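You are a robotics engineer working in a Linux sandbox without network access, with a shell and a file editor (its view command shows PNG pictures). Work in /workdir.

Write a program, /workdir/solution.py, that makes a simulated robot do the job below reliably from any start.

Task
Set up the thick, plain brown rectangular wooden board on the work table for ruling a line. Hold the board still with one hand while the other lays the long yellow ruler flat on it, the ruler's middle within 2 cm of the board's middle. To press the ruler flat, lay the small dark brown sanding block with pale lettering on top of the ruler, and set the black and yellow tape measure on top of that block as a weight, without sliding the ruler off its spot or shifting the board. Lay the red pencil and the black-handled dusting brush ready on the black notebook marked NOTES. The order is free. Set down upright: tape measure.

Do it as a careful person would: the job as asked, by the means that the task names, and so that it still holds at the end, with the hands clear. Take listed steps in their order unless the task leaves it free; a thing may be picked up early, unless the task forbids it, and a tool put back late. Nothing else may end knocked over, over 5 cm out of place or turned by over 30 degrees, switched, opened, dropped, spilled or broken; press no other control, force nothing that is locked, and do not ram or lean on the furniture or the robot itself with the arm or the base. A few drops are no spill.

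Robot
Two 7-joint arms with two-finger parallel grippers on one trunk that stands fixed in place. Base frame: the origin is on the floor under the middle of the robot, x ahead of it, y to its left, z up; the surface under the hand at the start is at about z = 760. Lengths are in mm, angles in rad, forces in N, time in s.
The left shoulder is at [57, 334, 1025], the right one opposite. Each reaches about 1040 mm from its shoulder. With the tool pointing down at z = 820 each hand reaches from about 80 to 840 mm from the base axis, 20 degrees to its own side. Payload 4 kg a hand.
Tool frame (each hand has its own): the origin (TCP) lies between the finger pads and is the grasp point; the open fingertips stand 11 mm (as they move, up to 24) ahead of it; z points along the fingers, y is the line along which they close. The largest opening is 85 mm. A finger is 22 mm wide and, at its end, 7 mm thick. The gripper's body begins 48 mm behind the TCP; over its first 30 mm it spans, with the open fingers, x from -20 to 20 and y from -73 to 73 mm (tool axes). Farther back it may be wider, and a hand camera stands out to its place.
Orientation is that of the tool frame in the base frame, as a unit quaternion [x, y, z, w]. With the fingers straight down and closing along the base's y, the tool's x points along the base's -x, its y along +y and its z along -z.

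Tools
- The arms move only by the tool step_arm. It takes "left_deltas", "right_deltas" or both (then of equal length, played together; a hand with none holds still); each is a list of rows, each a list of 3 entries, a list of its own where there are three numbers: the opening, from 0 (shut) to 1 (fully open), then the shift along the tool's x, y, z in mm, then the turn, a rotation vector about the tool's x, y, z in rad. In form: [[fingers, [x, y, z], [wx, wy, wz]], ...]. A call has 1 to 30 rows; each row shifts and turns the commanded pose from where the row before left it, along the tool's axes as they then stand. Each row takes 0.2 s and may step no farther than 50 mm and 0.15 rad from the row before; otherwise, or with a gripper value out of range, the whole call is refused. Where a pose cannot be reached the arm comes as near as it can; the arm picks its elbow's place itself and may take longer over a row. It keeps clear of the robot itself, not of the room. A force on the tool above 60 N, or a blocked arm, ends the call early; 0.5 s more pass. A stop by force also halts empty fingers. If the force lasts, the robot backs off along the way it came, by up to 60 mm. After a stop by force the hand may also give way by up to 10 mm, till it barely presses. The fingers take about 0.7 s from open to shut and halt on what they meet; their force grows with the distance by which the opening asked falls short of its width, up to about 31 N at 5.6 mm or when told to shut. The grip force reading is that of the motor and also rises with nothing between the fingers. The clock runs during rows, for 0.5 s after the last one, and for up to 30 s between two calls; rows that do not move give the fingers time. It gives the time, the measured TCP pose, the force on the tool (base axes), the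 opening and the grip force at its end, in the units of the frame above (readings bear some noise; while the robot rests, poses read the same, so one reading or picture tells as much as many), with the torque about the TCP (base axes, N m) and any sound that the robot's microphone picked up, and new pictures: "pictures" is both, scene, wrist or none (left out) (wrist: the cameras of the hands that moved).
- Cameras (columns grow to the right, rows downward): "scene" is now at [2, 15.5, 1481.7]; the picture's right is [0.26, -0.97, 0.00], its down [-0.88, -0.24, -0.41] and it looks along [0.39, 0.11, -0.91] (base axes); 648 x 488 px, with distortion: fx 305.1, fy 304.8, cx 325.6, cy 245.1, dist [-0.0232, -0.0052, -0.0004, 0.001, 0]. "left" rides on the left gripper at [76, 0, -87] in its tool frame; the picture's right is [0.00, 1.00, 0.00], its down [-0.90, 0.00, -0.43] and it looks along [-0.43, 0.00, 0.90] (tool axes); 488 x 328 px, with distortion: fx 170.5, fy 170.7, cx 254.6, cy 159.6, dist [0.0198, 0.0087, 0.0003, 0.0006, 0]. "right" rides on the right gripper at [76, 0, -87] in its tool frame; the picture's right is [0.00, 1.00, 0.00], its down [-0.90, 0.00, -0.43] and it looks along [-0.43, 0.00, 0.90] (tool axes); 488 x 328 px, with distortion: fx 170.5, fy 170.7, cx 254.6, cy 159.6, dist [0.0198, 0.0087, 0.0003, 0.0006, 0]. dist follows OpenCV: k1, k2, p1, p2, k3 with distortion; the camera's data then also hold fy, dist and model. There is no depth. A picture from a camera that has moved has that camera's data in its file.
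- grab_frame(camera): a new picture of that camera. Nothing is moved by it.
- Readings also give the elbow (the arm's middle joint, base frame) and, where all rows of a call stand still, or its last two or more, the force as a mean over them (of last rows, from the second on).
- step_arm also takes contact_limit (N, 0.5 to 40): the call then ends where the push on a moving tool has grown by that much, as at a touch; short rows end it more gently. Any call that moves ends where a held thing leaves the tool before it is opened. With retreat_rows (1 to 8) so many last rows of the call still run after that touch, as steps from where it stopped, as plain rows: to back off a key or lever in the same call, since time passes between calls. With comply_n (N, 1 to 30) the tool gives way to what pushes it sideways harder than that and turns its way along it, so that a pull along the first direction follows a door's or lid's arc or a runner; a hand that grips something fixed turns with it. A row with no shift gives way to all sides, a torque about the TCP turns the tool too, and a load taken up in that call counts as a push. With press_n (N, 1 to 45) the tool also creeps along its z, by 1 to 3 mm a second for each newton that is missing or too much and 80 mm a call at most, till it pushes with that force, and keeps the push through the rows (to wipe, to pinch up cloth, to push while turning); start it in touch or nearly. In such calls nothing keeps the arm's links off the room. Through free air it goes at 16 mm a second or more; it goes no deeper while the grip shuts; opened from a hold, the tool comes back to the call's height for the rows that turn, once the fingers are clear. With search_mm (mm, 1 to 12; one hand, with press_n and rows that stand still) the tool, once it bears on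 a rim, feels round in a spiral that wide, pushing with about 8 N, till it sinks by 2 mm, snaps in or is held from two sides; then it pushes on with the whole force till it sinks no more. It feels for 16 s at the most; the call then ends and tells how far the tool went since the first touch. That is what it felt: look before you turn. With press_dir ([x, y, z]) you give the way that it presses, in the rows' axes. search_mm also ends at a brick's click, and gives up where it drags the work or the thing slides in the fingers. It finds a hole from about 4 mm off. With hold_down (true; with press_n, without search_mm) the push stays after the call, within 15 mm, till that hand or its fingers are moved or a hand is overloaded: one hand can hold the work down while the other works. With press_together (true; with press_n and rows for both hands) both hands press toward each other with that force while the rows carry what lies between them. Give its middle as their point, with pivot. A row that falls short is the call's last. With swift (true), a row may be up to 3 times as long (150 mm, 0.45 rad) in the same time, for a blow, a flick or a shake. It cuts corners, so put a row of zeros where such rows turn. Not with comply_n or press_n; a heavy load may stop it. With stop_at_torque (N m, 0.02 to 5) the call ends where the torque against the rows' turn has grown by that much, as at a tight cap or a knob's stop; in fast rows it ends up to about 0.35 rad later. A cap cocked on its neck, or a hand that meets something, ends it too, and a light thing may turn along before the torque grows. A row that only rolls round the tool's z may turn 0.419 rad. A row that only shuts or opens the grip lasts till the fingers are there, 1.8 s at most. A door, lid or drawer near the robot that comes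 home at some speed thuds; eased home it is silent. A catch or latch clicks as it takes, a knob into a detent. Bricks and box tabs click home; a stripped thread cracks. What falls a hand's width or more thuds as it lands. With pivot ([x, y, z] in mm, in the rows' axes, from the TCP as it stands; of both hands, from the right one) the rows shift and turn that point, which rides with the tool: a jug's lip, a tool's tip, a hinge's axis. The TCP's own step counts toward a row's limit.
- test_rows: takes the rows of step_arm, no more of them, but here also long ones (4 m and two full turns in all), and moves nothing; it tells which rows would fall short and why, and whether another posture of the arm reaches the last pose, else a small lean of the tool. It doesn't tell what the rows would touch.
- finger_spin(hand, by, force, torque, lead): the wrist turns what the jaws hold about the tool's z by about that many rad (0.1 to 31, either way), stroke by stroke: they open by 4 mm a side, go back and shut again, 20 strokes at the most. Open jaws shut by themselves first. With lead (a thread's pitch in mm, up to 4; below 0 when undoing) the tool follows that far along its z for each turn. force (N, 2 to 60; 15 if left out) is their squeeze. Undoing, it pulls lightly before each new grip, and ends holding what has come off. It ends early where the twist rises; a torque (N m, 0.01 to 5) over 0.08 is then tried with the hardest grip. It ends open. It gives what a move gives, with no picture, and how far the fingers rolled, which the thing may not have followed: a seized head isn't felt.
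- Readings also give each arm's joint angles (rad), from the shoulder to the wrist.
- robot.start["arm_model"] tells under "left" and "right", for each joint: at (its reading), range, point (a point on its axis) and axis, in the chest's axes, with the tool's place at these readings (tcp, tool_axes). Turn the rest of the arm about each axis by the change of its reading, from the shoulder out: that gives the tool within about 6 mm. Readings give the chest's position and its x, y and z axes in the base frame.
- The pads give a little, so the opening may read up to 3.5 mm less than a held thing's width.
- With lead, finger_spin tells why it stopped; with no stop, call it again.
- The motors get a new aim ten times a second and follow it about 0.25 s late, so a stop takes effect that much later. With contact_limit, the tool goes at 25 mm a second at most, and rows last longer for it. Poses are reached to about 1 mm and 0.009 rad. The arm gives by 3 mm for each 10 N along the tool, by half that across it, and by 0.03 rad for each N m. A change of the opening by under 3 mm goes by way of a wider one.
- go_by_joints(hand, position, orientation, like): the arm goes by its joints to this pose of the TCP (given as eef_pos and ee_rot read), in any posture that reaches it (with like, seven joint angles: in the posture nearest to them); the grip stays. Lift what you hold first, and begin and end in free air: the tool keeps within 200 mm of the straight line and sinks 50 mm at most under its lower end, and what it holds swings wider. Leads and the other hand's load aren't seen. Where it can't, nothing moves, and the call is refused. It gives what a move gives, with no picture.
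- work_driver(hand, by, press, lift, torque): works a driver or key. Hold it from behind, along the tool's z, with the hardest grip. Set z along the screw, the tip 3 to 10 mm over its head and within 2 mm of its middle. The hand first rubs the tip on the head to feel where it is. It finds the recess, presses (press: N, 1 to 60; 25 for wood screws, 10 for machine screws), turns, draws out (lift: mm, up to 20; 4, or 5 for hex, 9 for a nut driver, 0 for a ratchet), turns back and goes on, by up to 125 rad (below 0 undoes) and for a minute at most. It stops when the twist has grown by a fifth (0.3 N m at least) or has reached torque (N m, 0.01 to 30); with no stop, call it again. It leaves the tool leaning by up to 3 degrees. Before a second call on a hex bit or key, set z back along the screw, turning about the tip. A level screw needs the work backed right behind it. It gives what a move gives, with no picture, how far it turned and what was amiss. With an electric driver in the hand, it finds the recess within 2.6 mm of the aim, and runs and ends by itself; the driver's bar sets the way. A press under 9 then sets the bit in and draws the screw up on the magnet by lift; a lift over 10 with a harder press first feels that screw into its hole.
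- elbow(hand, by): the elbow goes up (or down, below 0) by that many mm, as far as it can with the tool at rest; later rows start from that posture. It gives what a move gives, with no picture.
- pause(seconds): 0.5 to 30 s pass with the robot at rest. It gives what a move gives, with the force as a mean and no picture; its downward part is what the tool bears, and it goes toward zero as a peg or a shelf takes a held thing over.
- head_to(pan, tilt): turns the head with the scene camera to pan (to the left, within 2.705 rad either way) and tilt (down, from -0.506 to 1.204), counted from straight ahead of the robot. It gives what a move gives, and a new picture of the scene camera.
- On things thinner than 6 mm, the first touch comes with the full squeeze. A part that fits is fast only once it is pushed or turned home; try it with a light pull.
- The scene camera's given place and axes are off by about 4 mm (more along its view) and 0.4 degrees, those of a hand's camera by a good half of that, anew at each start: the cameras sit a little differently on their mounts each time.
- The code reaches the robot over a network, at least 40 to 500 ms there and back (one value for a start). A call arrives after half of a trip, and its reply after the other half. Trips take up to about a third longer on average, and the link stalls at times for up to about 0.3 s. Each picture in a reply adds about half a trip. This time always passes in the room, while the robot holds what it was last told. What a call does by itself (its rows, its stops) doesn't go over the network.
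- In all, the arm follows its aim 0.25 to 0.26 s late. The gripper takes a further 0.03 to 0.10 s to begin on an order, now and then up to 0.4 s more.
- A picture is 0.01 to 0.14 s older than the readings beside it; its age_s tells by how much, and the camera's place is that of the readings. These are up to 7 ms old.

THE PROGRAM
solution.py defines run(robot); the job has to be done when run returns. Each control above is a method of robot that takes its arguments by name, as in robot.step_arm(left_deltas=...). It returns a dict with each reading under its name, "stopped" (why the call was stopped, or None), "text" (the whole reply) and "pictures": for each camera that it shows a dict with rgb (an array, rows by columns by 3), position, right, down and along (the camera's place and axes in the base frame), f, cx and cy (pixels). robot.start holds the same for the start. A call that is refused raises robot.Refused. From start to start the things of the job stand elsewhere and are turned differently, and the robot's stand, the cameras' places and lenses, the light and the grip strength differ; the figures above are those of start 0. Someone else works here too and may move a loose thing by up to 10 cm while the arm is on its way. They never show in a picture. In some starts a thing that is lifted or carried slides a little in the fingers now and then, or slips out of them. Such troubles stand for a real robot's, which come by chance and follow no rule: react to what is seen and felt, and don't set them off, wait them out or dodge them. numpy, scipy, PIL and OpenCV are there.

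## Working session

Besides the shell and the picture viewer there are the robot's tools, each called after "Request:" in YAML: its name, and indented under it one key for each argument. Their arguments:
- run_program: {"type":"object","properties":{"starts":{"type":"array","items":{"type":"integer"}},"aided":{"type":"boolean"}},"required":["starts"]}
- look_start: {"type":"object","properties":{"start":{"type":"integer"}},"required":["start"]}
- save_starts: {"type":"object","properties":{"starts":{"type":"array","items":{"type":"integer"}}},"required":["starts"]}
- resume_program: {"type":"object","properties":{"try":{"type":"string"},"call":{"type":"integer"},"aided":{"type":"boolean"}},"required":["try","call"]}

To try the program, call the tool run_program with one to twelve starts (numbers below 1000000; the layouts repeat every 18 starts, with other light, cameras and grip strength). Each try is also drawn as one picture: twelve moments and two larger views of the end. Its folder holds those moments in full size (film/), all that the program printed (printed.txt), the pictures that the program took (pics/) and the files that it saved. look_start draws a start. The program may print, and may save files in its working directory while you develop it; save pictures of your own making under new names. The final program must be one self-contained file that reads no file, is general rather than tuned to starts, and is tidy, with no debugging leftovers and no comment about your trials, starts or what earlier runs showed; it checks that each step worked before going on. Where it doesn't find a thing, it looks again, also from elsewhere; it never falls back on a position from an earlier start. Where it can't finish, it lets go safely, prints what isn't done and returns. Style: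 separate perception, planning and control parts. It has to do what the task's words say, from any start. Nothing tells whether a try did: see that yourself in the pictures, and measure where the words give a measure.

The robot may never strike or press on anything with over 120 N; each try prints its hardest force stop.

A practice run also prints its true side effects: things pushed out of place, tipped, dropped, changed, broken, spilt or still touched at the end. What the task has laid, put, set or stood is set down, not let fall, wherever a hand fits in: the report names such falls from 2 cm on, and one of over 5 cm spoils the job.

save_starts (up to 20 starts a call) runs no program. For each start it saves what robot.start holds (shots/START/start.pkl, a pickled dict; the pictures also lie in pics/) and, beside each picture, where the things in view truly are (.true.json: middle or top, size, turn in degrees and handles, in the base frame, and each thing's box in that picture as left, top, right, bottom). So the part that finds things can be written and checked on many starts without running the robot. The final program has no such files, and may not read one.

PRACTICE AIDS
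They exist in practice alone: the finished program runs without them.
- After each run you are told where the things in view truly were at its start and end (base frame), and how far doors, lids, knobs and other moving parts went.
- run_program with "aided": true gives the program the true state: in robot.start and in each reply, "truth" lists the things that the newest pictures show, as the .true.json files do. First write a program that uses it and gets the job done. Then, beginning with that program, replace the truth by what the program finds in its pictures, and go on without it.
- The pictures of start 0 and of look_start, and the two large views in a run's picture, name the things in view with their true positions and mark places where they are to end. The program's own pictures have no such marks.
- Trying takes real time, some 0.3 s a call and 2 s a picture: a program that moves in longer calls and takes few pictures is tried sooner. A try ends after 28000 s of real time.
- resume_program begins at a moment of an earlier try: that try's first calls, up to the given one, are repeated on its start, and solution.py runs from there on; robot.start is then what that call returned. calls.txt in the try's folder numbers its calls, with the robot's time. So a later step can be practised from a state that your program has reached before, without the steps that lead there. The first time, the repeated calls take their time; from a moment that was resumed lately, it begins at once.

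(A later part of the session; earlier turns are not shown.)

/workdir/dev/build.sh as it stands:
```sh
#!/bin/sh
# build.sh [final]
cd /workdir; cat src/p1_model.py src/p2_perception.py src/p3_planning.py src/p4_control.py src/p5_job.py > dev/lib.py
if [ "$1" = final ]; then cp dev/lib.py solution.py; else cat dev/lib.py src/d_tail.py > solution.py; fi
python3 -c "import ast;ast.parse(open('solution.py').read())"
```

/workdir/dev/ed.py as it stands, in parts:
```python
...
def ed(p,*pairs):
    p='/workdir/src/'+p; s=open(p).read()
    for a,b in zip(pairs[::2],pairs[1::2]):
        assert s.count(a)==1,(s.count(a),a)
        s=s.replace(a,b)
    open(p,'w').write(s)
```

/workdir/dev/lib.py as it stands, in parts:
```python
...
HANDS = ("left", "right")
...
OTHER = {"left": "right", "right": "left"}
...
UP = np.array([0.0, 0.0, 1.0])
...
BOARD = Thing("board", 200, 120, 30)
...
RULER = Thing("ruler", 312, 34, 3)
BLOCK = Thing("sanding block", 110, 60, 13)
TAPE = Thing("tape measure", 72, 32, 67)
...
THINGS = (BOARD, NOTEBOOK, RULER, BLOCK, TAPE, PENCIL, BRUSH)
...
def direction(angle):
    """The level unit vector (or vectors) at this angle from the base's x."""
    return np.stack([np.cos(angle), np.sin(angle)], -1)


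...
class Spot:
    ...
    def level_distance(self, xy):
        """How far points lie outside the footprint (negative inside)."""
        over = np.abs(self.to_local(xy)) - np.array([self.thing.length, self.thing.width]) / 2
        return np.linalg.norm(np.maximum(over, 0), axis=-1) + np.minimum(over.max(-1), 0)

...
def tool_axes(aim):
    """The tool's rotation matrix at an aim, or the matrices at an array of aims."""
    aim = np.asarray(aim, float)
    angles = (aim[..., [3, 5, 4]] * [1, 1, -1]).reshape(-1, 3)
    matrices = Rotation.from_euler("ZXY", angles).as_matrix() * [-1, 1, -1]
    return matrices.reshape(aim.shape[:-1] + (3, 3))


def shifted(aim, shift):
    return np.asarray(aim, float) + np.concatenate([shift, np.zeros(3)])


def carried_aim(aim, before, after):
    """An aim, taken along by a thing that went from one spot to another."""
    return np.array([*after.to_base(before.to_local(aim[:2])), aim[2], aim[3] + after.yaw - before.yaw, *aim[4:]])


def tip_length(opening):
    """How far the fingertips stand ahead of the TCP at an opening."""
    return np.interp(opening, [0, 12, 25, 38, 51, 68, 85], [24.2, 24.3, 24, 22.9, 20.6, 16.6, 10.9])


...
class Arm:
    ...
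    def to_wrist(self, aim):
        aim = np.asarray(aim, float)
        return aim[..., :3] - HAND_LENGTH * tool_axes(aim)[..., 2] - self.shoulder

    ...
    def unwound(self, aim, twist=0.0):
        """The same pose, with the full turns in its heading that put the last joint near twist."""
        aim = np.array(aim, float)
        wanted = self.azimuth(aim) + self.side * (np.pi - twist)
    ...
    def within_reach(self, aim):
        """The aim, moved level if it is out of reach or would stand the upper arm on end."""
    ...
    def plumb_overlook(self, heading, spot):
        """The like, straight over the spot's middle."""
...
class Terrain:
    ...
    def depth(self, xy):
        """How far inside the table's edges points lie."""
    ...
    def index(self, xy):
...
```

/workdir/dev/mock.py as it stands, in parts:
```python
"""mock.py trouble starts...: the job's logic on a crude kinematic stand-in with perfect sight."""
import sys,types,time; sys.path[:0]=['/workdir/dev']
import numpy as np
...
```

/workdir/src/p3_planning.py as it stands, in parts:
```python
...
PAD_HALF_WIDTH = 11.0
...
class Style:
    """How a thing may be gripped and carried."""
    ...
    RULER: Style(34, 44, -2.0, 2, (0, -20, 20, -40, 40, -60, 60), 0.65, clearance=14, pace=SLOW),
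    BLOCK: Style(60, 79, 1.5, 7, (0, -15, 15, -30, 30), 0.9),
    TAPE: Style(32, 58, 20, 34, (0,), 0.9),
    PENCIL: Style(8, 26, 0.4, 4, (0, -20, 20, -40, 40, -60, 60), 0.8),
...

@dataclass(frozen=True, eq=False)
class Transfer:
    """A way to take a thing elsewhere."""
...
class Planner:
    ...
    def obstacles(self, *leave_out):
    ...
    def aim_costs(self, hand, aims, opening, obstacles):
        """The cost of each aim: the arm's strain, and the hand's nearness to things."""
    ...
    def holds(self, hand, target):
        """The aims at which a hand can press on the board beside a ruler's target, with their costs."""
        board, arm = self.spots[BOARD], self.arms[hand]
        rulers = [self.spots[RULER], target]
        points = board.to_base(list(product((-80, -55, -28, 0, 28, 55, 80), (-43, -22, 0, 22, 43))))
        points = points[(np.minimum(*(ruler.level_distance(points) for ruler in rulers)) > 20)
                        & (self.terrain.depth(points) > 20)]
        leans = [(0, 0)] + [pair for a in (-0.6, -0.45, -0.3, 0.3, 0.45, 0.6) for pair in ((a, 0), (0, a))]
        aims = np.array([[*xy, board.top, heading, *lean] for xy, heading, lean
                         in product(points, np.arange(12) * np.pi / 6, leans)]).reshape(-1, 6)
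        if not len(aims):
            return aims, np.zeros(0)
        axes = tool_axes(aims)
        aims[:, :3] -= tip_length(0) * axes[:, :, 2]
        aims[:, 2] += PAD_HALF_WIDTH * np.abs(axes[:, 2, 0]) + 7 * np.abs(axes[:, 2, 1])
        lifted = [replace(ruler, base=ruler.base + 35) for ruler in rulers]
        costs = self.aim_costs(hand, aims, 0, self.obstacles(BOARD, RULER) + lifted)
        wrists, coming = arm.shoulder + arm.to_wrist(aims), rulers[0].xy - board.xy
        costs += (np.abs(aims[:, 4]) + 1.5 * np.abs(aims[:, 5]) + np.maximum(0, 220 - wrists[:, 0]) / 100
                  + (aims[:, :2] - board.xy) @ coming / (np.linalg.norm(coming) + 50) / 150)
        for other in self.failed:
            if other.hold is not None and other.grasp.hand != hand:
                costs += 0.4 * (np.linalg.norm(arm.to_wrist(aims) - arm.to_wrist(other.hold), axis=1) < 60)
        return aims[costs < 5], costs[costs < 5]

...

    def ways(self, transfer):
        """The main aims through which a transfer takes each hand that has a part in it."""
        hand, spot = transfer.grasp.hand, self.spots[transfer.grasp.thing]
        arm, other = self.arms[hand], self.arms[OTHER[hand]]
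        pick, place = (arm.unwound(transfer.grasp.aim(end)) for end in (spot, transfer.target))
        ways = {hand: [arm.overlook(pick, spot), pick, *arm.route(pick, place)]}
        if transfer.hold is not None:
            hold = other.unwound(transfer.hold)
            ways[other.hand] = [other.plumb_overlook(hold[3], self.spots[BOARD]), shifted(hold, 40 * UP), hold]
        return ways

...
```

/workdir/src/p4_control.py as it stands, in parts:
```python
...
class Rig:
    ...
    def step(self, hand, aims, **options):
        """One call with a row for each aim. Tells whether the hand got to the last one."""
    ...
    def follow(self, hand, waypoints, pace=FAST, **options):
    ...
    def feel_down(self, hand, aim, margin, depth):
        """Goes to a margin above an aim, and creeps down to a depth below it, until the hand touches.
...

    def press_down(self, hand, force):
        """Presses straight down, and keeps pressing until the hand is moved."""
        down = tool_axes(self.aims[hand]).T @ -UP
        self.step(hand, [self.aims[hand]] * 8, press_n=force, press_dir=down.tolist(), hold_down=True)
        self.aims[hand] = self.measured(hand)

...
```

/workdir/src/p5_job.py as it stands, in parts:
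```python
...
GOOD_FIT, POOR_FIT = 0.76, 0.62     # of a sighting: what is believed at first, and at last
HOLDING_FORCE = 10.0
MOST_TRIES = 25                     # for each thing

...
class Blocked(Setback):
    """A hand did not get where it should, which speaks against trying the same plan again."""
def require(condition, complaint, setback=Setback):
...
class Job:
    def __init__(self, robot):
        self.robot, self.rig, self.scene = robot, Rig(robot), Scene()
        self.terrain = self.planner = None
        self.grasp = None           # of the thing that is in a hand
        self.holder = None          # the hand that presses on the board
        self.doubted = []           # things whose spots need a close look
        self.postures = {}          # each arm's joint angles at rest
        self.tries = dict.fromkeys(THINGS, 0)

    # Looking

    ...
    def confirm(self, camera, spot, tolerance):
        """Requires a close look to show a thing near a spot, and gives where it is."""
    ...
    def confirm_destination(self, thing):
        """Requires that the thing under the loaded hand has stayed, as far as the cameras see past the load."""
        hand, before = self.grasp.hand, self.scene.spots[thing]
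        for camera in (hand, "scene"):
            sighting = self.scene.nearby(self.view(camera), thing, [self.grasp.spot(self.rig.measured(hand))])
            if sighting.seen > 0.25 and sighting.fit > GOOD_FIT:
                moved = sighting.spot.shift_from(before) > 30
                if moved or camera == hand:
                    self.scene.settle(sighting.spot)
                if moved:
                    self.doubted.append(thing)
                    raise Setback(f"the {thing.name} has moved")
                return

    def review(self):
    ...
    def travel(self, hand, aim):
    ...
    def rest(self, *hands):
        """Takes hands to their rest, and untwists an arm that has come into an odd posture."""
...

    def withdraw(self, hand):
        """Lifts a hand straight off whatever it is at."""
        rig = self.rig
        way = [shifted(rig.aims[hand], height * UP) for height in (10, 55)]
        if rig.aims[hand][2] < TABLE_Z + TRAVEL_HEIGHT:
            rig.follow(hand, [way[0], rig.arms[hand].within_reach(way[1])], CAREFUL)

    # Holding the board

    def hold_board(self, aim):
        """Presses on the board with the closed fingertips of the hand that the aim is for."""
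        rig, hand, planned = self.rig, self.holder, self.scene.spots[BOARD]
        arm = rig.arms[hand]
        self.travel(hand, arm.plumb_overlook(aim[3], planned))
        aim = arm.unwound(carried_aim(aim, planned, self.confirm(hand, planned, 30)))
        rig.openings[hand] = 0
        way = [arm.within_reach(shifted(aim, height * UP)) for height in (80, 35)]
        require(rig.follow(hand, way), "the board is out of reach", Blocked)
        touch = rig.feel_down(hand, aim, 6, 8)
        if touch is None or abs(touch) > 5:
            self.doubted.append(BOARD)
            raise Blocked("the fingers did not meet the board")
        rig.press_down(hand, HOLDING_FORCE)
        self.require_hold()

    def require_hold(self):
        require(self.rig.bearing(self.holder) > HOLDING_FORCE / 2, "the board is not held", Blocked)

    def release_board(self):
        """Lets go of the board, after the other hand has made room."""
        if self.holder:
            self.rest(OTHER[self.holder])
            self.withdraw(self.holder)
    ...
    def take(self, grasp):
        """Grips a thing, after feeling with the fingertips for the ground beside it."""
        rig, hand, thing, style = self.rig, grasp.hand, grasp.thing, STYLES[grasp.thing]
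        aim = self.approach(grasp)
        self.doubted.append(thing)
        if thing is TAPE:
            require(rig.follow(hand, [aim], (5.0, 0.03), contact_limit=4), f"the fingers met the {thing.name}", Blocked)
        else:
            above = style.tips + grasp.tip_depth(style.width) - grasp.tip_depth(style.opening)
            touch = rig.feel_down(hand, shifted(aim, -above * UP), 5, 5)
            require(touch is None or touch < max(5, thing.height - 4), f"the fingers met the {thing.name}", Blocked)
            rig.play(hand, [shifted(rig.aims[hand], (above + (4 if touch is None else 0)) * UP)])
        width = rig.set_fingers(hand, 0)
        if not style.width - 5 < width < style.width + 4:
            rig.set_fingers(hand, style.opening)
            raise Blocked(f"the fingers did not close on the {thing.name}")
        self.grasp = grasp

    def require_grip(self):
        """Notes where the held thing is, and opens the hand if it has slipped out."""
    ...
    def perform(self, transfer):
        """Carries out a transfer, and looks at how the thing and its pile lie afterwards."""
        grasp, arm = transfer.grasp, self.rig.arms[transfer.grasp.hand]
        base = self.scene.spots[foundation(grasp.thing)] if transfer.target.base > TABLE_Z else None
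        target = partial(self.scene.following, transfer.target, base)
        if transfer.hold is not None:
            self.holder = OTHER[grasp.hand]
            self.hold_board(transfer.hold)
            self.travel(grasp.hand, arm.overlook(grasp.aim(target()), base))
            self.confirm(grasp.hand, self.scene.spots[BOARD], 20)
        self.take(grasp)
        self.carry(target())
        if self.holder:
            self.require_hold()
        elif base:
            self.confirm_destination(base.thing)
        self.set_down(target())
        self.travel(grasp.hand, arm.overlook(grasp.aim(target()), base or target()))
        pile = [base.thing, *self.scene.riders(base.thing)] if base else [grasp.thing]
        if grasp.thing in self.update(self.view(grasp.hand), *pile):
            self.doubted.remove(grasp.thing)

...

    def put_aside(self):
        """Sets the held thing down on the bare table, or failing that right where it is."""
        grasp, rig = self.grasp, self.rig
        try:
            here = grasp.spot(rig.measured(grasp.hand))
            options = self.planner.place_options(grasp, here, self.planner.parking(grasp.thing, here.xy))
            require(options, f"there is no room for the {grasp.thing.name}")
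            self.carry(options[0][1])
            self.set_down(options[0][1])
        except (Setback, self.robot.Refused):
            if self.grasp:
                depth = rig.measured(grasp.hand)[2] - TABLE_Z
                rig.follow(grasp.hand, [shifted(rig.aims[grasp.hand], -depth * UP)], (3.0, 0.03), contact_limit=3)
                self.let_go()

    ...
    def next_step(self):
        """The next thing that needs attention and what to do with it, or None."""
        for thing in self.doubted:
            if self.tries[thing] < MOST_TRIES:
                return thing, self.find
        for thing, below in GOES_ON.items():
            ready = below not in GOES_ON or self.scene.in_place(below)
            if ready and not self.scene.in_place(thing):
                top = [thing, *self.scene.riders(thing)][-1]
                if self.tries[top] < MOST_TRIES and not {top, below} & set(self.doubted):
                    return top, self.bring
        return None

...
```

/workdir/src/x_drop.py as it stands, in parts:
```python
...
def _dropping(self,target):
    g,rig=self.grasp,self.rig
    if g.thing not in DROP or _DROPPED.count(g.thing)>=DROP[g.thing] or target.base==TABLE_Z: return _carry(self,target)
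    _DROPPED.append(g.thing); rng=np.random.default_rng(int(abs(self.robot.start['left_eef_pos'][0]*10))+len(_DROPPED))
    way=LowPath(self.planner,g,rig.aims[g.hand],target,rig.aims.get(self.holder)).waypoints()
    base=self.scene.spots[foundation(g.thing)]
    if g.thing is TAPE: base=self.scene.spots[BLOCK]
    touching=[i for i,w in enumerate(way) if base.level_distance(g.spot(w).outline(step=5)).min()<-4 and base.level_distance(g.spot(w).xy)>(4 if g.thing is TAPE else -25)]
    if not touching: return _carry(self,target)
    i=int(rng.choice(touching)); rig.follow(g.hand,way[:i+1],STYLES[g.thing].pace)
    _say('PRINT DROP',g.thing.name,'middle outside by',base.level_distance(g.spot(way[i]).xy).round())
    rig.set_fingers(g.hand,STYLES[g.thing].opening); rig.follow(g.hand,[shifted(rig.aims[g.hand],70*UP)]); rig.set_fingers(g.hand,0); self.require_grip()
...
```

```bash
cd /workdir && grep -H -i "setback\|not done" runs/021*/printed.txt runs/019*/printed.txt | sed 's/runs\///; s/\/printed.txt//'; grep -h "inhand" runs/01[6-9]*/log.txt runs/021*/log.txt | awk '{$1="";print}' | head -100 | cut -c1-80 | awk 'NR%1==0' | sort | uniq | head -70; cat runs/021_start116/log.txt | head -90
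```

```text
021_start108:Setback: the pencil has moved.
021_start108:Setback: the ruler slipped out of the fingers.
021_start108:Setback: the ruler slipped out of the fingers.
021_start114:Setback: the board has moved.
019_start4:Setback: the pencil has moved.
 100.9 #41] inhand [3.7 0.1] -2.1 tilt 1
 130.1 #58] inhand [-0.1 0.1] -2.0 tilt 0
 136.2 #57] inhand [-1.7 -0.3] -2.2 tilt 0
 136.4 #57] inhand [-0.1 -0.2] -1.9 tilt 0
 148.0 #57] inhand [-2.5 -0.5] -2.1 tilt 0
 155.4 #60] inhand [-4.7 0.4] -1.8 tilt 1
 161.7 #67] inhand [-0.7 0.1] -2.5 tilt 1
 174.0 #78] inhand [ 2.2 -0.2] -0.3 tilt 0
 174.4 #76] inhand [-1. -0.3] -11.1 tilt 2
 177.5 #74] inhand [-0.7 0.3] -1.5 tilt 0
 178.1 #77] inhand [-3.8 0.4] 0.1 tilt 0
 186.8 #76] inhand [-1.1 0.4] 0.2 tilt 0
 193.1 #75] inhand [-1.1 0.2] -2.9 tilt 0
 196.7 #80] inhand [-2.7 -0. ] -2.5 tilt 1
 198.4 #90] inhand [-0.8 0.6] -1.3 tilt 0
 202.1 #92] inhand [-3.7 0.1] -0.7 tilt 0
 202.8 #84] inhand [1.9 0.4] -5.7 tilt 0
 203.3 #91] inhand [-3. -0.6] -0.5 tilt 0
 204.1 #87] inhand [-1.3 0.6] -0.3 tilt 0
 205.0 #91] inhand [-2. -0.1] -0.9 tilt 0
 209.4 #89] inhand [-3. -0.1] -1.4 tilt 1
 210.7 #89] inhand [-3.4 -0.1] -3.8 tilt 1
 210.8 #89] inhand [-1.4 -0.6] -7.4 tilt 1
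 220.1 #89] inhand [-3. -0.] -0.8 tilt 1
 220.7 #91] inhand [-7.4 -0.3] -0.9 tilt 0
 223.5 #91] inhand [ 0.7 -0.3] -0.5 tilt 0
 226.6 #90] inhand [-1.7 -0.1] -2.3 tilt 1
 229.3 #96] inhand [ 0.4 -0.1] -1.2 tilt 0
 230.0 #95] inhand [-9.8 0.1] -0.1 tilt 0
 230.4 #89] inhand [-3.6 -0.1] 0.5 tilt 0
 232.9 #90] inhand [-0.3 -0. ] -2.2 tilt 0
 235.7 #102] inhand [-1.3 0.1] 1.4 tilt 1
 241.8 #100] inhand [-1.2 -0.6] -1.3 tilt 0
 242.3 #111] inhand [-1.7 -0.3] -1.8 tilt 1
 243.5 #104] inhand [-5.2 -0.2] 3.7 tilt 0
 243.8 #104] inhand [-10.8 0.6] -20.0 tilt 1
 258.4 #106] inhand [-6.6 0.2] -0.4 tilt 0
 265.5 #111] inhand [-0.1 -0.4] 1.4 tilt 1
 265.9 #106] inhand [-2.1 -0.4] 1.1 tilt 0
 268.5 #105] inhand [-4.3 0.2] 0.0 tilt 1
 269.5 #125] inhand [-4.6 -0.5] 1.0 tilt 0
 272.2 #105] inhand [-2.8 -0.8] 1.1 tilt 1
 279.2 #93] inhand [ 3.3 -0.2] -2.3 tilt 0
 290.3 #107] inhand [0.5 0. ] -1.0 tilt 0
 322.3 #113] inhand [-0.6 -0.4] -2.3 tilt 1
 328.4 #122] inhand [-2. -0.5] 2.9 tilt 1
 337.7 #126] inhand [-1.9 -0.7] -2.2 tilt 0
 343.8 #143] inhand [-0.9 0.3] -6.0 tilt 1
 352.3 #128] inhand [ 0.1 -0.5] 0.3 tilt 1
 378.1 #158] inhand [-3.8 0.2] -0.3 tilt 0
 383.6 #146] inhand [-1.3 -1. ] -3.3 tilt 0
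 409.4 #160] inhand [-3.2 0.1] -0.5 tilt 1
 42.7 #15] inhand [ 4.1 -0.2] -0.9 tilt 13
 43.0 #15] inhand [-5.8 -0.4] -0.3 tilt 2
 44.2 #15] inhand [3.5 0.4] -1.2 tilt 15
 44.5 #15] inhand [-5.9 0.6] -0.1 tilt 0
 44.5 #16] inhand [-3.9 0.3] -0.5 tilt 1
 44.6 #15] inhand [-5.1 -0.3] 1.5 tilt 22
 46.5 #16] inhand [-2.8 -0.2] -0.5 tilt 1
 46.7 #16] inhand [-3.2 0.2] -0.1 tilt 5
 48.2 #16] inhand [-0.4 -0.4] -0.0 tilt 2
 48.5 #16] inhand [ 5.8 -0.2] -0.3 tilt 1
 48.6 #16] inhand [-2.3 -0.5] -0.7 tilt 8
 49.3 #16] inhand [5.3 0.5] -0.3 tilt 10
 49.8 #16] inhand [-3.8 0.3] -0.3 tilt 16
 50.1 #16] inhand [-3.4 -0. ] -0.5 tilt 16
 51.5 #16] inhand [-2.6 -0.3] 0.3 tilt 3
 51.9 #16] inhand [3.5 0.3] -1.0 tilt 1
 52.3 #22] inhand [-6.5 -0.8] -0.2 tilt 0
 54.3 #16] inhand [-5.7 0.4] -0.6 tilt 14
[  16.2 #6] pic 0 scene
[  16.2 #6]   any  board [668. 153.] 136 z760 sc 0.99 seen 1.00 fit 0.99 ERR [-4.6 -3.4] 0 dz 0 tilt 0
[  16.2 #6]   any  notebo [533. -39.] 126 z760 sc 1.00 seen 1.00 fit 1.00 ERR [4.3 3.6] 0 dz 0 tilt 0
[  16.2 #6]   any  ruler [844. 500.] 45 z760 sc 0.99 seen 1.00 fit 0.99 ERR [ 0.7 -4.7] 0 dz 0 tilt 0
[  16.2 #6]   any  sandin [ 739. -434.] 139 z760 sc 0.97 seen 1.00 fit 0.97 ERR [-5.7 -4. ] -0 dz 0 tilt 0
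[  16.2 #6]   any  tape m [674. 314.] 175 z760 sc 0.79 seen 1.00 fit 0.79 ERR [ 8.  -0.7] 2 dz 0 tilt 1
[  16.2 #6]   any  pencil [559. 136.] 139 z760 sc 0.90 seen 0.98 fit 0.91 ERR [6.4 3.9] -0 dz 0 tilt 0
[  16.2 #6]   any  dustin [950. -26.] 300 z760 sc 0.96 seen 1.00 fit 0.96 ERR [-5.8 -6. ] -0 dz 1 tilt 1
[  16.2 #6] PLAN pencil 2.1 left [ 0.  0.  0. 60.] to [511. -55.] 126 773.0 hold None
[  33.4 #8] pic 1 left
[  33.4 #8]   near pencil [563. 137.] 139 z760 sc 0.86 seen 0.88 fit 0.94 ERR [3.3 0.1] 0 dz 0 tilt 0
[  36.2 #10] pic 2 left
[  36.2 #10]   near pencil [563. 137.] 139 z760 sc 0.76 seen 0.61 fit 1.06 ERR [3.3 0.1] 0 dz 0 tilt 0
[  42.1 #12] touch left -0.0 [ 0.07 -0.65  0.   -0.   -0.  ]
[  43.9 #14] fingers left 0 -> 7.3 25.4
[  43.9 #14] path 215 top 30
[  46.7 #16] pic 3 left
[  46.7 #16]   inhand [-3.2  0.2] -0.1 tilt 5
[  46.7 #16]   near notebo [533. -39.] 126 z760 sc 0.66 seen 0.52 fit 0.95 ERR [4.3 3.6] 0 dz 0 tilt 0
[  52.6 #18] touch left 0.2 [-0.25 -0.09 -0.    0.    0.  ]
[  53.6 #19] fingers left 24 -> 24.6 0.1
[  56.5 #22] pic 4 left
[  56.5 #22]   near notebo [541. -41.] 125 z760 sc 0.84 seen 0.78 fit 1.00 ERR [-2.2 -1.5] -1 dz 0 tilt 0
[  56.5 #22]   near pencil [506. -51.] 126 z773 sc 0.99 seen 0.98 fit 1.00 ERR [9.1 0.9] 0 dz 0 tilt 0
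[  56.5 #22] PLAN dusting brush 5.3 left [  3.14  -0.72  -0.3  -45.  ] to [563. -25.] 305 773.0 hold None
[  61.0 #24] pic 5 left
[  61.0 #24]   near dustin [957. -28.] 298 z760 sc 0.97 seen 1.00 fit 0.97 ERR [-1.1 -1. ] -2 dz 1 tilt 1
[  64.1 #26] pic 6 left
[  64.1 #26]   near dustin [957. -28.] 300 z760 sc 0.88 seen 0.87 fit 0.97 ERR [-0.3 -0.6] 0 dz 1 tilt 1
[  71.1 #28] touch left 0.5 [0.35 0.32 0.   0.   0.  ]
[  73.1 #30] fingers left 0 -> 19.7 25.0
[  73.1 #30] path 470 top 152
[  78.7 #32] pic 7 left
[  78.7 #32]   inhand [-0.1  0.3] -0.6 tilt 1
[  78.7 #32]   near notebo [541. -41.] 125 z760 sc 0.68 seen 0.49 fit 1.05 ERR [-2.2 -1.5] -1 dz 0 tilt 0
[  84.7 #34] touch left -1.4 [-0.44  0.54 -0.   -0.   -0.  ]
[  85.7 #35] fingers left 36 -> 36.0 0.1
[  88.7 #38] pic 8 left
[  88.7 #38]   near notebo [539. -39.] 126 z760 sc 0.89 seen 0.83 fit 1.02 ERR [ 0.2 -1.3] -0 dz 0 tilt 0
[  88.7 #38]   near pencil [510. -56.] 125 z773 sc 0.98 seen 0.97 fit 1.01 ERR [2.7 0.5] -1 dz 0 tilt 0
[  88.7 #38]   near dustin [562. -26.] 306 z773 sc 1.00 seen 1.00 fit 1.00 ERR [ 0.8 -0.1] 1 dz 3 tilt 1
[  88.7 #38] PLAN tape measure 2.8 left [0. 0. 0. 0.] to [354. -86.] 135 760.0 hold None
[  98.5 #40] pic 9 left
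[  98.5 #40]   near tape m [680. 312.] 173 z760 sc 0.92 seen 1.00 fit 0.92 ERR [2.2 0.5] -0 dz 0 tilt 1
[ 100.5 #42] pic 10 left
[ 100.5 #42]   near tape m [678. 312.] 174 z760 sc 0.95 seen 1.00 fit 0.95 ERR [3.5 0.8] 1 dz 0 tilt 1
[ 106.6 #44] fingers left 0 -> 32.1 24.7
[ 106.6 #44] path 555 top 47
[ 117.4 #47] touch left -0.2 [-0.85 -0.2  -0.    0.    0.  ]
[ 118.4 #48] fingers left 48 -> 48.1 0.0
[ 121.2 #51] pic 11 left
[ 121.2 #51]   near tape m [355. -88.] 133 z760 sc 0.93 seen 1.00 fit 0.93 ERR [ 2.8 -0.5] -1 dz 0 tilt 1
[ 128.2 #52] PLAN ruler 1.9 left [ 3.14 -0.48  0.    0.  ] to [668. 153.] 316 790.0 hold [696.19  52.61 816.18   1.57   0.6    0.  ]
[ 133.0 #54] pic 12 right
[ 133.0 #54]   near board [679. 153.] 136 z760 sc 0.91 seen 0.96 fit 0.93 ERR [2.7 4.4] 0 dz 0 tilt 0
[ 140.4 #57] touch right -0.4 [-0.23 -1.79  0.   -0.01  0.  ]
[ 142.6 #58] bearing 8.7
[ 146.6 #60] pic 13 left
[ 146.6 #60]   near board [674. 152.] 137 z760 sc 0.94 seen 0.92 fit 1.00 ERR [-0.5 -0.2] 1 dz 0 tilt 0
[ 150.3 #62] pic 14 left
[ 150.3 #62]   near ruler [847. 498.] 45 z760 sc 0.89 seen 1.00 fit 0.89 ERR [ 0.1 -1.1] 0 dz 0 tilt 0
[ 152.3 #64] pic 15 left
[ 152.3 #64]   near ruler [847. 498.] 45 z760 sc 0.73 seen 0.59 fit 1.01 ERR [ 0.1 -1.1] 0 dz 0 tilt 0
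[ 157.5 #66] touch left -0.2 [ 0.42  0.1  -0.01 -0.    0.  ]
[ 160.1 #68] fingers left 0 -> 34.0 24.4
[ 160.1 #68] path 535 top 45
[ 172.8 #70] bearing 9.1
[ 177.2 #72] touch left -0.1 [-1.74 -0.54  0.    0.    0.  ]
[ 178.2 #73] fingers left 44 -> 44.4 0.0
[ 181.2 #76] pic 16 left
[ 181.2 #76]   near board [674. 152.] 137 z760 sc 0.87 seen 0.77 fit 1.06 ERR [-0.5 -0.2] 1 dz 0 tilt 0
[ 181.2 #76]   near ruler [672. 152.] 138 z790 sc 0.94 seen 1.00 fit 0.94 ERR [0.4 0.2] -0 dz 0 tilt 0
[ 187.7 #78] DEV right [-0.1  1.  -8.2 -0.   0.   0. ] [ 0.18  1.16 -0.43  0.73 -0.19  1.09 -1.81]
[ 187.7 #78] PLAN sanding block 1.8 right [ 0.   -0.48  0.    0.  ] to [672. 152.] 528 793.0 hold None
[ 192.0 #80] pic 17 right
[ 192.0 #80]   near sandin [ 748. -433.] 138 z760 sc 0.93 seen 1.00 fit 0.93 ERR [0.4 2.9] -1 dz 0 tilt 0
[ 194.0 #82] pic 18 right
[ 194.0 #82]   near sandin [ 745. -432.] 138 z760 sc 0.90 seen 0.97 fit 0.92 ERR [-2.9  1.9] -1 dz 0 tilt 0
[ 198.9 #84] touch right 2.6 [ 0.18 -0.08  0.   -0.01 -0.01]
[ 201.4 #86] fingers right 0 -> 60.0 24.5
[ 201.4 #86] path 750 top 54
[ 209.4 #89] pic 19 right
[ 209.4 #89]   inhand [-3.  -0.1] -1.4 tilt 1
[ 209.4 #89]   near board [674. 152.] 137 z760 sc 0.63 seen 0.35 fit 1.18 ERR [-0.5 -0.2] 1 dz 0 tilt 0
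[ 214.6 #91] touch right 1.7 [-0.07  0.41 -0.    0.    0.  ]
[ 215.6 #92] fingers right 76 -> 75.9 0.1
[ 218.8 #95] pic 20 right
[ 218.8 #95]   near board [674. 152.] 137 z760 sc 0.83 seen 0.72 fit 1.07 ERR [-0.5 -0.2] 1 dz 0 tilt 0
[ 218.8 #95]   near ruler [672. 152.] 318 z790 sc 0.76 seen 0.63 fit 1.03 ERR [0.4 0.2] -0 dz 0 tilt 0
[ 218.8 #95]   near sandin [676. 154.] 168 z793 sc 0.98 seen 1.00 fit 0.98 ERR [0.8 2. ] -0 dz 0 tilt 0
```

```bash
cd /workdir && cp -r src src_v21 && cat dev/ed.py && cat > /tmp/e1.py <<'EOF'
import sys; sys.path.insert(0,'/workdir/dev')
from ed import ed
ed('p3_planning.py',
"""    BLOCK: Style(60, 79, 1.5, 7, (0, -15, 15, -30, 30), 0.9),
    TAPE: Style(32, 58, 20, 34, (0,), 0.9),""",
"""    BLOCK: Style(60, 79, 0.8, 7, (0, -15, 15, -30, 30), 0.9, clearance=21),
    TAPE: Style(32, 58, 20, 34, (0,), 0.9, clearance=27),""",
'''@dataclass(frozen=True, eq=False)
class Planner:''',
'''def fingertip_aims(points, height):
    """The aims at which the closed fingertips rest on points at a height, and the cost of their lean."""
    leans = [(0, 0)] + [pair for a in (-0.6, -0.45, -0.3, 0.3, 0.45, 0.6) for pair in ((a, 0), (0, a))]
    aims = np.array([[*xy, height, heading, *lean] for xy, heading, lean
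                     in product(points, np.arange(12) * np.pi / 6, leans)])
    axes = tool_axes(aims)
    aims[:, :3] -= tip_length(0) * axes[:, :, 2]
    aims[:, 2] += PAD_HALF_WIDTH * np.abs(axes[:, 2, 0]) + 7 * np.abs(axes[:, 2, 1])
    return aims, np.abs(aims[:, 4]) + 1.5 * np.abs(aims[:, 5])


@dataclass(frozen=True, eq=False)
class Planner:''',
'''        leans = [(0, 0)] + [pair for a in (-0.6, -0.45, -0.3, 0.3, 0.45, 0.6) for pair in ((a, 0), (0, a))]
        aims = np.array([[*xy, board.top, heading, *lean] for xy, heading, lean
                         in product(points, np.arange(12) * np.pi / 6, leans)]).reshape(-1, 6)
        if not len(aims):
            return aims, np.zeros(0)
        axes = tool_axes(aims)
        aims[:, :3] -= tip_length(0) * axes[:, :, 2]
        aims[:, 2] += PAD_HALF_WIDTH * np.abs(axes[:, 2, 0]) + 7 * np.abs(axes[:, 2, 1])
        lifted = [replace(ruler, base=ruler.base + 35) for ruler in rulers]
        costs = self.aim_costs(hand, aims, 0, self.obstacles(BOARD, RULER) + lifted)
        wrists, coming = arm.shoulder + arm.to_wrist(aims), rulers[0].xy - board.xy
        costs += (np.abs(aims[:, 4]) + 1.5 * np.abs(aims[:, 5]) + np.maximum(0, 220 - wrists[:, 0]) / 100
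''',
'''        if not len(points):
            return [], []
        aims, costs = fingertip_aims(points, board.top)
        lifted = [replace(ruler, base=ruler.base + 35) for ruler in rulers]
        costs += self.aim_costs(hand, aims, 0, self.obstacles(BOARD, RULER) + lifted)
        wrists, coming = arm.shoulder + arm.to_wrist(aims), rulers[0].xy - board.xy
        costs += (np.maximum(0, 220 - wrists[:, 0]) / 100
''',
'''    def ways(self, transfer):''',
'''    def drag(self, thing):
        """The hand, aim and shift with which closed fingertips best draw a thing away from its neighbours."""
        spot = self.spots[thing]

        def crowding_after(shift):
            outline = spot.outline(step=10) + shift
            gaps = np.min([other.level_distance(outline) for other in self.obstacles(thing)], 0)
            gaps = np.where(self.terrain.solid[self.terrain.index(outline)] > 0, 0, gaps)
            return (np.maximum(0, 60 - np.minimum(gaps, 40 + self.terrain.depth(outline))) ** 2).mean()

        shift = np.append(min(45 * direction(np.arange(24) * np.pi / 12), key=crowding_after), 0)
        aims, leans = fingertip_aims([spot.xy], spot.top)
        costs = {hand: leans + sum(self.aim_costs(hand, aims + [*part * shift, 0, 0, 0], 0, self.obstacles(thing))
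                                   for part in (0, 1)) for hand in HANDS}
        hand = min(HANDS, key=lambda hand: costs[hand].min())
        return hand, aims[costs[hand].argmin()], shift

    def ways(self, transfer):''')
ed('p4_control.py',
'''    def press_down(self, hand, force):
        """Presses straight down, and keeps pressing until the hand is moved."""
        down = tool_axes(self.aims[hand]).T @ -UP
        self.step(hand, [self.aims[hand]] * 8, press_n=force, press_dir=down.tolist(), hold_down=True)
''',
'''    def press_down(self, hand, force, shift=(0, 0, 0)):
        """Presses straight down while it makes a level shift, and keeps pressing until the hand is moved."""
        aim = self.aims[hand]
        aims = [aim] * 8 + (list(np.linspace(aim, shifted(aim, shift), 15)) if np.any(shift) else [])
        self.step(hand, aims, press_n=force, press_dir=(tool_axes(aim).T @ -UP).tolist(), hold_down=True)
''')
ed('p5_job.py',
'''HOLDING_FORCE = 10.0
''','''HOLDING_FORCE, DRAGGING_FORCE = 10.0, 3.0
''',
'''        self.tries = dict.fromkeys(THINGS, 0)
''','''        self.tries = dict.fromkeys(THINGS, 0)
        self.misgrips = dict.fromkeys(THINGS, 0)    # in a row
''',
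'''    # Holding the board

    def hold_board(self, aim):
        """Presses on the board with the closed fingertips of the hand that the aim is for."""
        rig, hand, planned = self.rig, self.holder, self.scene.spots[BOARD]
        arm = rig.arms[hand]
        self.travel(hand, arm.plumb_overlook(aim[3], planned))
        aim = arm.unwound(carried_aim(aim, planned, self.confirm(hand, planned, 30)))
        rig.openings[hand] = 0
        way = [arm.within_reach(shifted(aim, height * UP)) for height in (80, 35)]
        require(rig.follow(hand, way), "the board is out of reach", Blocked)
        touch = rig.feel_down(hand, aim, 6, 8)
        if touch is None or abs(touch) > 5:
            self.doubted.append(BOARD)
            raise Blocked("the fingers did not meet the board")
        rig.press_down(hand, HOLDING_FORCE)
        self.require_hold()
''',
'''    def touch(self, hand, aim, thing, leeway):
        """Sets the closed fingertips on a thing, whose top may be by a leeway higher than the aim has it."""
        rig, arm, planned = self.rig, self.rig.arms[hand], self.scene.spots[thing]
        self.travel(hand, arm.plumb_overlook(aim[3], planned))
        aim = arm.unwound(carried_aim(aim, planned, self.confirm(hand, planned, 30)))
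        rig.openings[hand] = 0
        way = [arm.within_reach(shifted(aim, height * UP)) for height in (80, 30 + leeway)]
        require(rig.follow(hand, way), f"the {thing.name} is out of reach", Blocked)
        height = rig.feel_down(hand, aim, leeway + 1, 8)
        if height is None or abs(height) > leeway:
            self.doubted.append(thing)
            raise Blocked(f"the fingers did not meet the {thing.name}")

    # Holding the board

    def hold_board(self, hand, aim):
        self.holder = hand
        self.touch(hand, aim, BOARD, 5)
        self.rig.press_down(hand, HOLDING_FORCE)
        self.require_hold()
''',
'''            self.holder = OTHER[grasp.hand]
            self.hold_board(transfer.hold)
''','''            self.hold_board(OTHER[grasp.hand], transfer.hold)
''',
'''        self.doubted.append(thing)
        if thing is TAPE:
''','''        self.doubted.append(thing)
        self.misgrips[thing] += 1
        if thing is TAPE:
''',
'''        self.grasp = grasp

    def require_grip''','''        self.grasp, self.misgrips[thing] = grasp, 0

    def require_grip''',
'''    def put_aside(self):''',
'''    def drag(self, thing):
        """Draws a thing into the open that leans on another or lies too near it for the fingers."""
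        hand, aim, shift = self.planner.drag(thing)
        self.misgrips[thing] = 0
        self.rest(OTHER[hand])
        self.touch(hand, aim, thing, BOARD.height)
        self.doubted.append(thing)
        self.rig.press_down(hand, DRAGGING_FORCE, shift)
        self.withdraw(hand)

    def put_aside(self):''',
'''                    return top, self.bring
''','''                    return top, self.drag if self.misgrips[top] > 1 and top is not TAPE else self.bring
''')
EOF
python3 /tmp/e1.py && dev/build.sh && python3 dev/mock.py 0 0 3 12
```

```text
"""ed(path, old, new, ...) with a check that each old text is there once."""
def ed(p,*pairs):
    p='/workdir/src/'+p; s=open(p).read()
    for a,b in zip(pairs[::2],pairs[1::2]):
        assert s.count(a)==1,(s.count(a),a)
        s=s.replace(a,b)
    open(p,'w').write(s)
Done.
0 OK clock 151 cpu 5 least gap 57
Done.
3 OK clock 184 cpu 10 least gap 46
Done.
12 OK clock 175 cpu 9 least gap 38
```

```bash
cd /workdir && grep -h "DROP" runs/020*/log.txt; grep -n "DROP sand" runs/020_start12/log.txt; sed -n '/DROP sand/,+22p' runs/020_start12/log.txt | cut -c1-170; sed -i 's/    i=int(rng.choice(touching)); /    i=min(touching,key=lambda i:abs(base.level_distance(g.spot(way[i]).xy)-OUT)); /' src/x_drop.py; dev/build.sh; (cat src/x_drop.py; echo "DROP={BLOCK:2,PENCIL:1}; OUT=12") >> solution.py
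```

```text
[  47.9 #15] PRINT DROP pencil middle outside by 4.0
[ 106.5 #47] PRINT DROP dusting brush middle outside by -16.0
[ 217.7 #101] PRINT DROP ruler middle outside by -3.0
[ 271.5 #128] PRINT DROP ruler middle outside by -4.0
[ 373.0 #173] PRINT DROP sanding block middle outside by -1.0
[  46.7 #15] PRINT DROP pencil middle outside by 4.0
[ 113.4 #48] PRINT DROP dusting brush middle outside by 3.0
[ 204.3 #89] PRINT DROP ruler middle outside by 24.0
[ 271.7 #117] PRINT DROP ruler middle outside by 124.0
[ 383.7 #162] PRINT DROP sanding block middle outside by -20.0
[  44.6 #15] PRINT DROP pencil middle outside by -4.0
[ 100.7 #48] PRINT DROP dusting brush middle outside by -2.0
[ 222.6 #104] PRINT DROP ruler middle outside by -24.0
[ 276.9 #132] PRINT DROP ruler middle outside by -20.0
[ 383.2 #179] PRINT DROP sanding block middle outside by -10.0
157:[ 373.0 #173] PRINT DROP sanding block middle outside by -1.0
[ 373.0 #173] PRINT DROP sanding block middle outside by -1.0
[ 374.1 #174] fingers right 79 -> 79.2 0.0
[ 377.2 #176] fingers right 0 -> 0.0 18.5
[ 378.7 #177] fingers right 79 -> 79.3 0.2
[ 378.7 #177] PRINT Setback: the sanding block slipped out of the fingers.
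[ 380.2 #178] FIND sanding block
[ 382.0 #180] pic 35 right
[ 382.0 #180]   near sandin [490.  77.] 95 z760 sc 0.69 seen 0.68 fit 0.84 ERR [-1.5 -1.3] 17 dz 0 tilt 34
[ 382.0 #180] PLAN sanding block 23.1 right [  3.14  -0.88   0.   -30.  ] to [420. 143.] 78 793.0 hold None
[ 385.9 #181] ODD right [-0.78  1.36 -1.61  1.7   0.69  0.98  0.95]
[ 385.9 #182] pic 36 right
[ 385.9 #182]   near sandin [486.  82.] 78 z760 sc 0.68 seen 0.58 fit 0.91 ERR [2.7 3.5] -0 dz 0 tilt 34
[ 388.8 #184] pic 37 right
[ 388.8 #184]   near sandin [483.  85.] 86 z760 sc 0.68 seen 0.53 fit 0.97 ERR [4.4 6.8] 8 dz 0 tilt 34
[ 388.8 #184] PRINT Setback: the sanding block has moved.
[ 391.0 #185] FIND sanding block
[ 393.9 #187] pic 38 right
[ 393.9 #187]   near sandin [486.  82.] -282 z760 sc 0.65 seen 0.56 fit 0.88 ERR [2.7 3.5] -0 dz 0 tilt 34
[ 393.9 #187] PLAN sanding block 41.9 right [3.14 0.32 0.   0.  ] to [420. 143.] 78 793.0 hold None
[ 396.5 #189] pic 39 right
[ 396.5 #189]   near sandin [482.  76.] 77 z760 sc 0.69 seen 0.56 fit 0.97 ERR [-4.3  5.9] -1 dz 0 tilt 34
[ 398.8 #191] pic 40 right
[ 398.8 #191]   near sandin [482.  76.] -283 z760 sc 0.68 seen 0.56 fit 0.94 ERR [-4.3  5.9] -1 dz 0 tilt 34
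```

```bash
cd /workdir && sed -i 's/OUT=12/OUT=3/; s/DROP={BLOCK:2,PENCIL:1}/DROP={BLOCK:2}/' solution.py && tail -2 solution.py
```

```text
Job.carry=_dropping
DROP={BLOCK:2}; OUT=3
```

Request:
run_program:
  starts: [12,15]
  aided: true

```text
start 12: the program ran to its end; ended at 742 s after 424 calls; force stops 0; side effects: none; picture: runs/022_start12/film.png
truly, at the start (base frame, mm): ruler middle [297.0, 269.0, 761.0], turned -90.0 degrees; mahogany blank middle [416.0, 136.0, 775.0], turned 78.0 degrees; sanding block middle [885.0, -330.0, 766.0], turned -86.0 degrees; tape measure middle [361.0, 355.0, 793.0], turned -68.0 degrees; pencil middle [296.0, -44.0, 764.0], turned -102.0 degrees; notebook middle [466.0, -194.0, 766.0], turned -111.0 degrees; dusting brush middle [747.0, 107.0, 771.0], turned -15.0 degrees; microfibre cloth middle [691.0, -144.0, 778.0], its own corners [[621.0, -85.0, 793.0], [637.0, -217.0, 763.0], [779.0, -158.0, 777.0], [742.0, -93.0, 786.0]], 43% lying open; oil spray button middle [761.0, -200.0, 877.0], slid to -0.0 (shut 0.0, open 5.0); fretboard oil bottle middle [761.0, -200.0, 813.0], turned 175.0 degrees; file case lid middle [721.0, -12.0, 763.0], turned to 180.0 degrees (shut 0.0, open 180.0); parts box lid middle [810.0, -188.0, 783.0], turned -84.0 degrees; small parts box middle [810.0, -188.0, 770.0], turned -84.0 degrees; nut file middle [764.0, -17.0, 766.0], turned -89.0 degrees; file case middle [779.0, -12.0, 766.0], turned -90.0 degrees; nut file middle [779.0, -15.0, 766.0], turned -90.0 degrees
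truly, at the end (base frame, mm): ruler middle [417.0, 137.0, 791.0], turned -101.0 degrees; mahogany blank middle [416.0, 136.0, 775.0], turned 78.0 degrees; sanding block middle [492.0, 35.0, 790.0], turned -14.0 degrees; tape measure middle [479.0, 431.0, 793.0], turned -45.0 degrees; pencil middle [474.0, -159.0, 777.0], turned -24.0 degrees; notebook middle [473.0, -186.0, 766.0], turned -113.0 degrees; dusting brush middle [453.0, -243.0, 784.0], turned -25.0 degrees
truly, parts that move: oil spray button slides from 0 (shut) to 5 (open) mm: -0 at the start, -0 to -0 on the way, -0 at the end; file case lid turns from 0 (shut) to 180 (open) degrees: 180 at the start, 180 to 180 on the way, 180 at the end; sanitiser lid turns from 0 (shut) to 100 (open) degrees: -0 at the start, -0 to -0 on the way, -0 at the end; wrench case lid turns from 0 (shut) to 180 (open) degrees: 180 at the start, 180 to 180 on the way, 180 at the end; winder chuck turns from 0 (shut) to 360 (open) degrees: -0 at the start, -0 to -0 on the way, -0 at the end; sanitiser start button slides from 0 (shut) to 1 (open) mm: -0 at the start, -0 to -0 on the way, -0 at the end; winder trigger slides from 0 (shut) to 4 (open) mm: -0 at the start, -0 to -0 on the way, -0 at the end; sixth tuning peg turns from 0 (shut) to 360 (open) degrees: 0 at the start, 0 to 0 on the way, 0 at the end
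Setback: the pencil has moved.
Setback: the sanding block slipped out of the fingers.
Setback: the fingers did not close on the sanding block.
Setback: the sanding block is not where it was.
Setback: the sanding block is not where it was.
Setback: the fingers did not close on the sanding block.
Setback: the sanding block has moved.
Setback: the sanding block has moved.
Setback: the sanding block has moved.
Setback: the sanding block has moved.
Setback: the sanding block has moved.
Setback: the fingers did not close on the sanding block.
Setback: the fingers did not close on the sanding block.
Setback: the sanding block has moved.
Setback: the sanding block has moved.
Setback: the sanding block has moved.
Setback: the sanding block has moved.
Setback: the sanding block has moved.
Setback: the sanding block has moved.
Setback: the fingers did not close on the sanding block.
Setback: the fingers did not close on the sanding block.
Setback: the sanding block has moved.
Setback: the sanding block is not where it was.
Setback: the sanding block is not where it was.
Setback: the sanding block is not where it was.
Setback: the sanding block is not where it was.
Setback: the sanding block has moved.
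Setback: the sanding block has moved.
Not done: the sanding block is not seen to lie on the ruler.
Not done: the tape measure is not seen to lie on the sanding block.

start 15: the program ran to its end; ended at 358 s after 166 calls; force stops 0; side effects: none; picture: runs/022_start15/film.png
truly, at the start (base frame, mm): ruler middle [316.0, 375.0, 761.0], turned -90.0 degrees; mahogany blank middle [377.0, 90.0, 775.0], turned 149.0 degrees; sanding block middle [885.0, -330.0, 766.0], turned -86.0 degrees; tape measure middle [428.0, 314.0, 793.0], turned -171.0 degrees; pencil middle [420.0, -60.0, 764.0], turned 0.0 degrees; notebook middle [451.0, -203.0, 766.0], turned -105.0 degrees; dusting brush middle [747.0, 107.0, 771.0], turned -15.0 degrees; oil spray button middle [760.0, -200.0, 877.0], slid to -0.0 (shut 0.0, open 5.0); microfibre cloth middle [691.0, -144.0, 778.0], its own corners [[621.0, -85.0, 793.0], [637.0, -217.0, 763.0], [778.0, -159.0, 777.0], [742.0, -93.0, 786.0]], 43% lying open; wrench case lid middle [720.0, 307.0, 765.0], turned to 180.0 degrees (shut 0.0, open 180.0); guitar pick middle [719.0, 313.0, 764.0], turned -85.0 degrees; long hex key middle [735.0, 283.0, 766.0], turned -67.0 degrees; fretboard oil bottle middle [760.0, -200.0, 813.0], turned 175.0 degrees; sanitiser lid middle [704.0, 424.0, 781.0], turned to -0.0 degrees (shut 0.0, open 100.0); long hex bit middle [775.0, 280.0, 783.0], turned -90.0 degrees; sanitiser box middle [707.0, 424.0, 765.0], turned -90.0 degrees
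truly, at the end (base frame, mm): ruler middle [380.0, 92.0, 791.0], turned -31.0 degrees; mahogany blank middle [377.0, 90.0, 775.0], turned 149.0 degrees; sanding block middle [382.0, 95.0, 799.0], turned -121.0 degrees; tape measure middle [386.0, 96.0, 839.0], turned 149.0 degrees; pencil middle [442.0, -227.0, 777.0], turned -15.0 degrees; notebook middle [451.0, -203.0, 766.0], turned -105.0 degrees; dusting brush middle [466.0, -180.0, 784.0], turned -14.0 degrees
truly, parts that move: oil spray button slides from 0 (shut) to 5 (open) mm: -0 at the start, -0 to -0 on the way, -0 at the end; wrench case lid turns from 0 (shut) to 180 (open) degrees: 180 at the start, 180 to 180 on the way, 180 at the end; sanitiser lid turns from 0 (shut) to 100 (open) degrees: -0 at the start, -0 to -0 on the way, -0 at the end; file case lid turns from 0 (shut) to 180 (open) degrees: 180 at the start, 180 to 180 on the way, 180 at the end; winder chuck turns from 0 (shut) to 360 (open) degrees: -0 at the start, -0 to -0 on the way, -0 at the end; first tuning peg turns from 0 (shut) to 360 (open) degrees: 0 at the start, 0 to 0 on the way, 0 at the end; sixth tuning peg turns from 0 (shut) to 360 (open) degrees: 0 at the start, 0 to 0 on the way, 0 at the end; fifth tuning peg turns from 0 (shut) to 360 (open) degrees: 0 at the start, 0 to 0 on the way, 0 at the end
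Setback: the ruler has moved.
Setback: the sanding block slipped out of the fingers.
Setback: the sanding block slipped out of the fingers.
Done.
```

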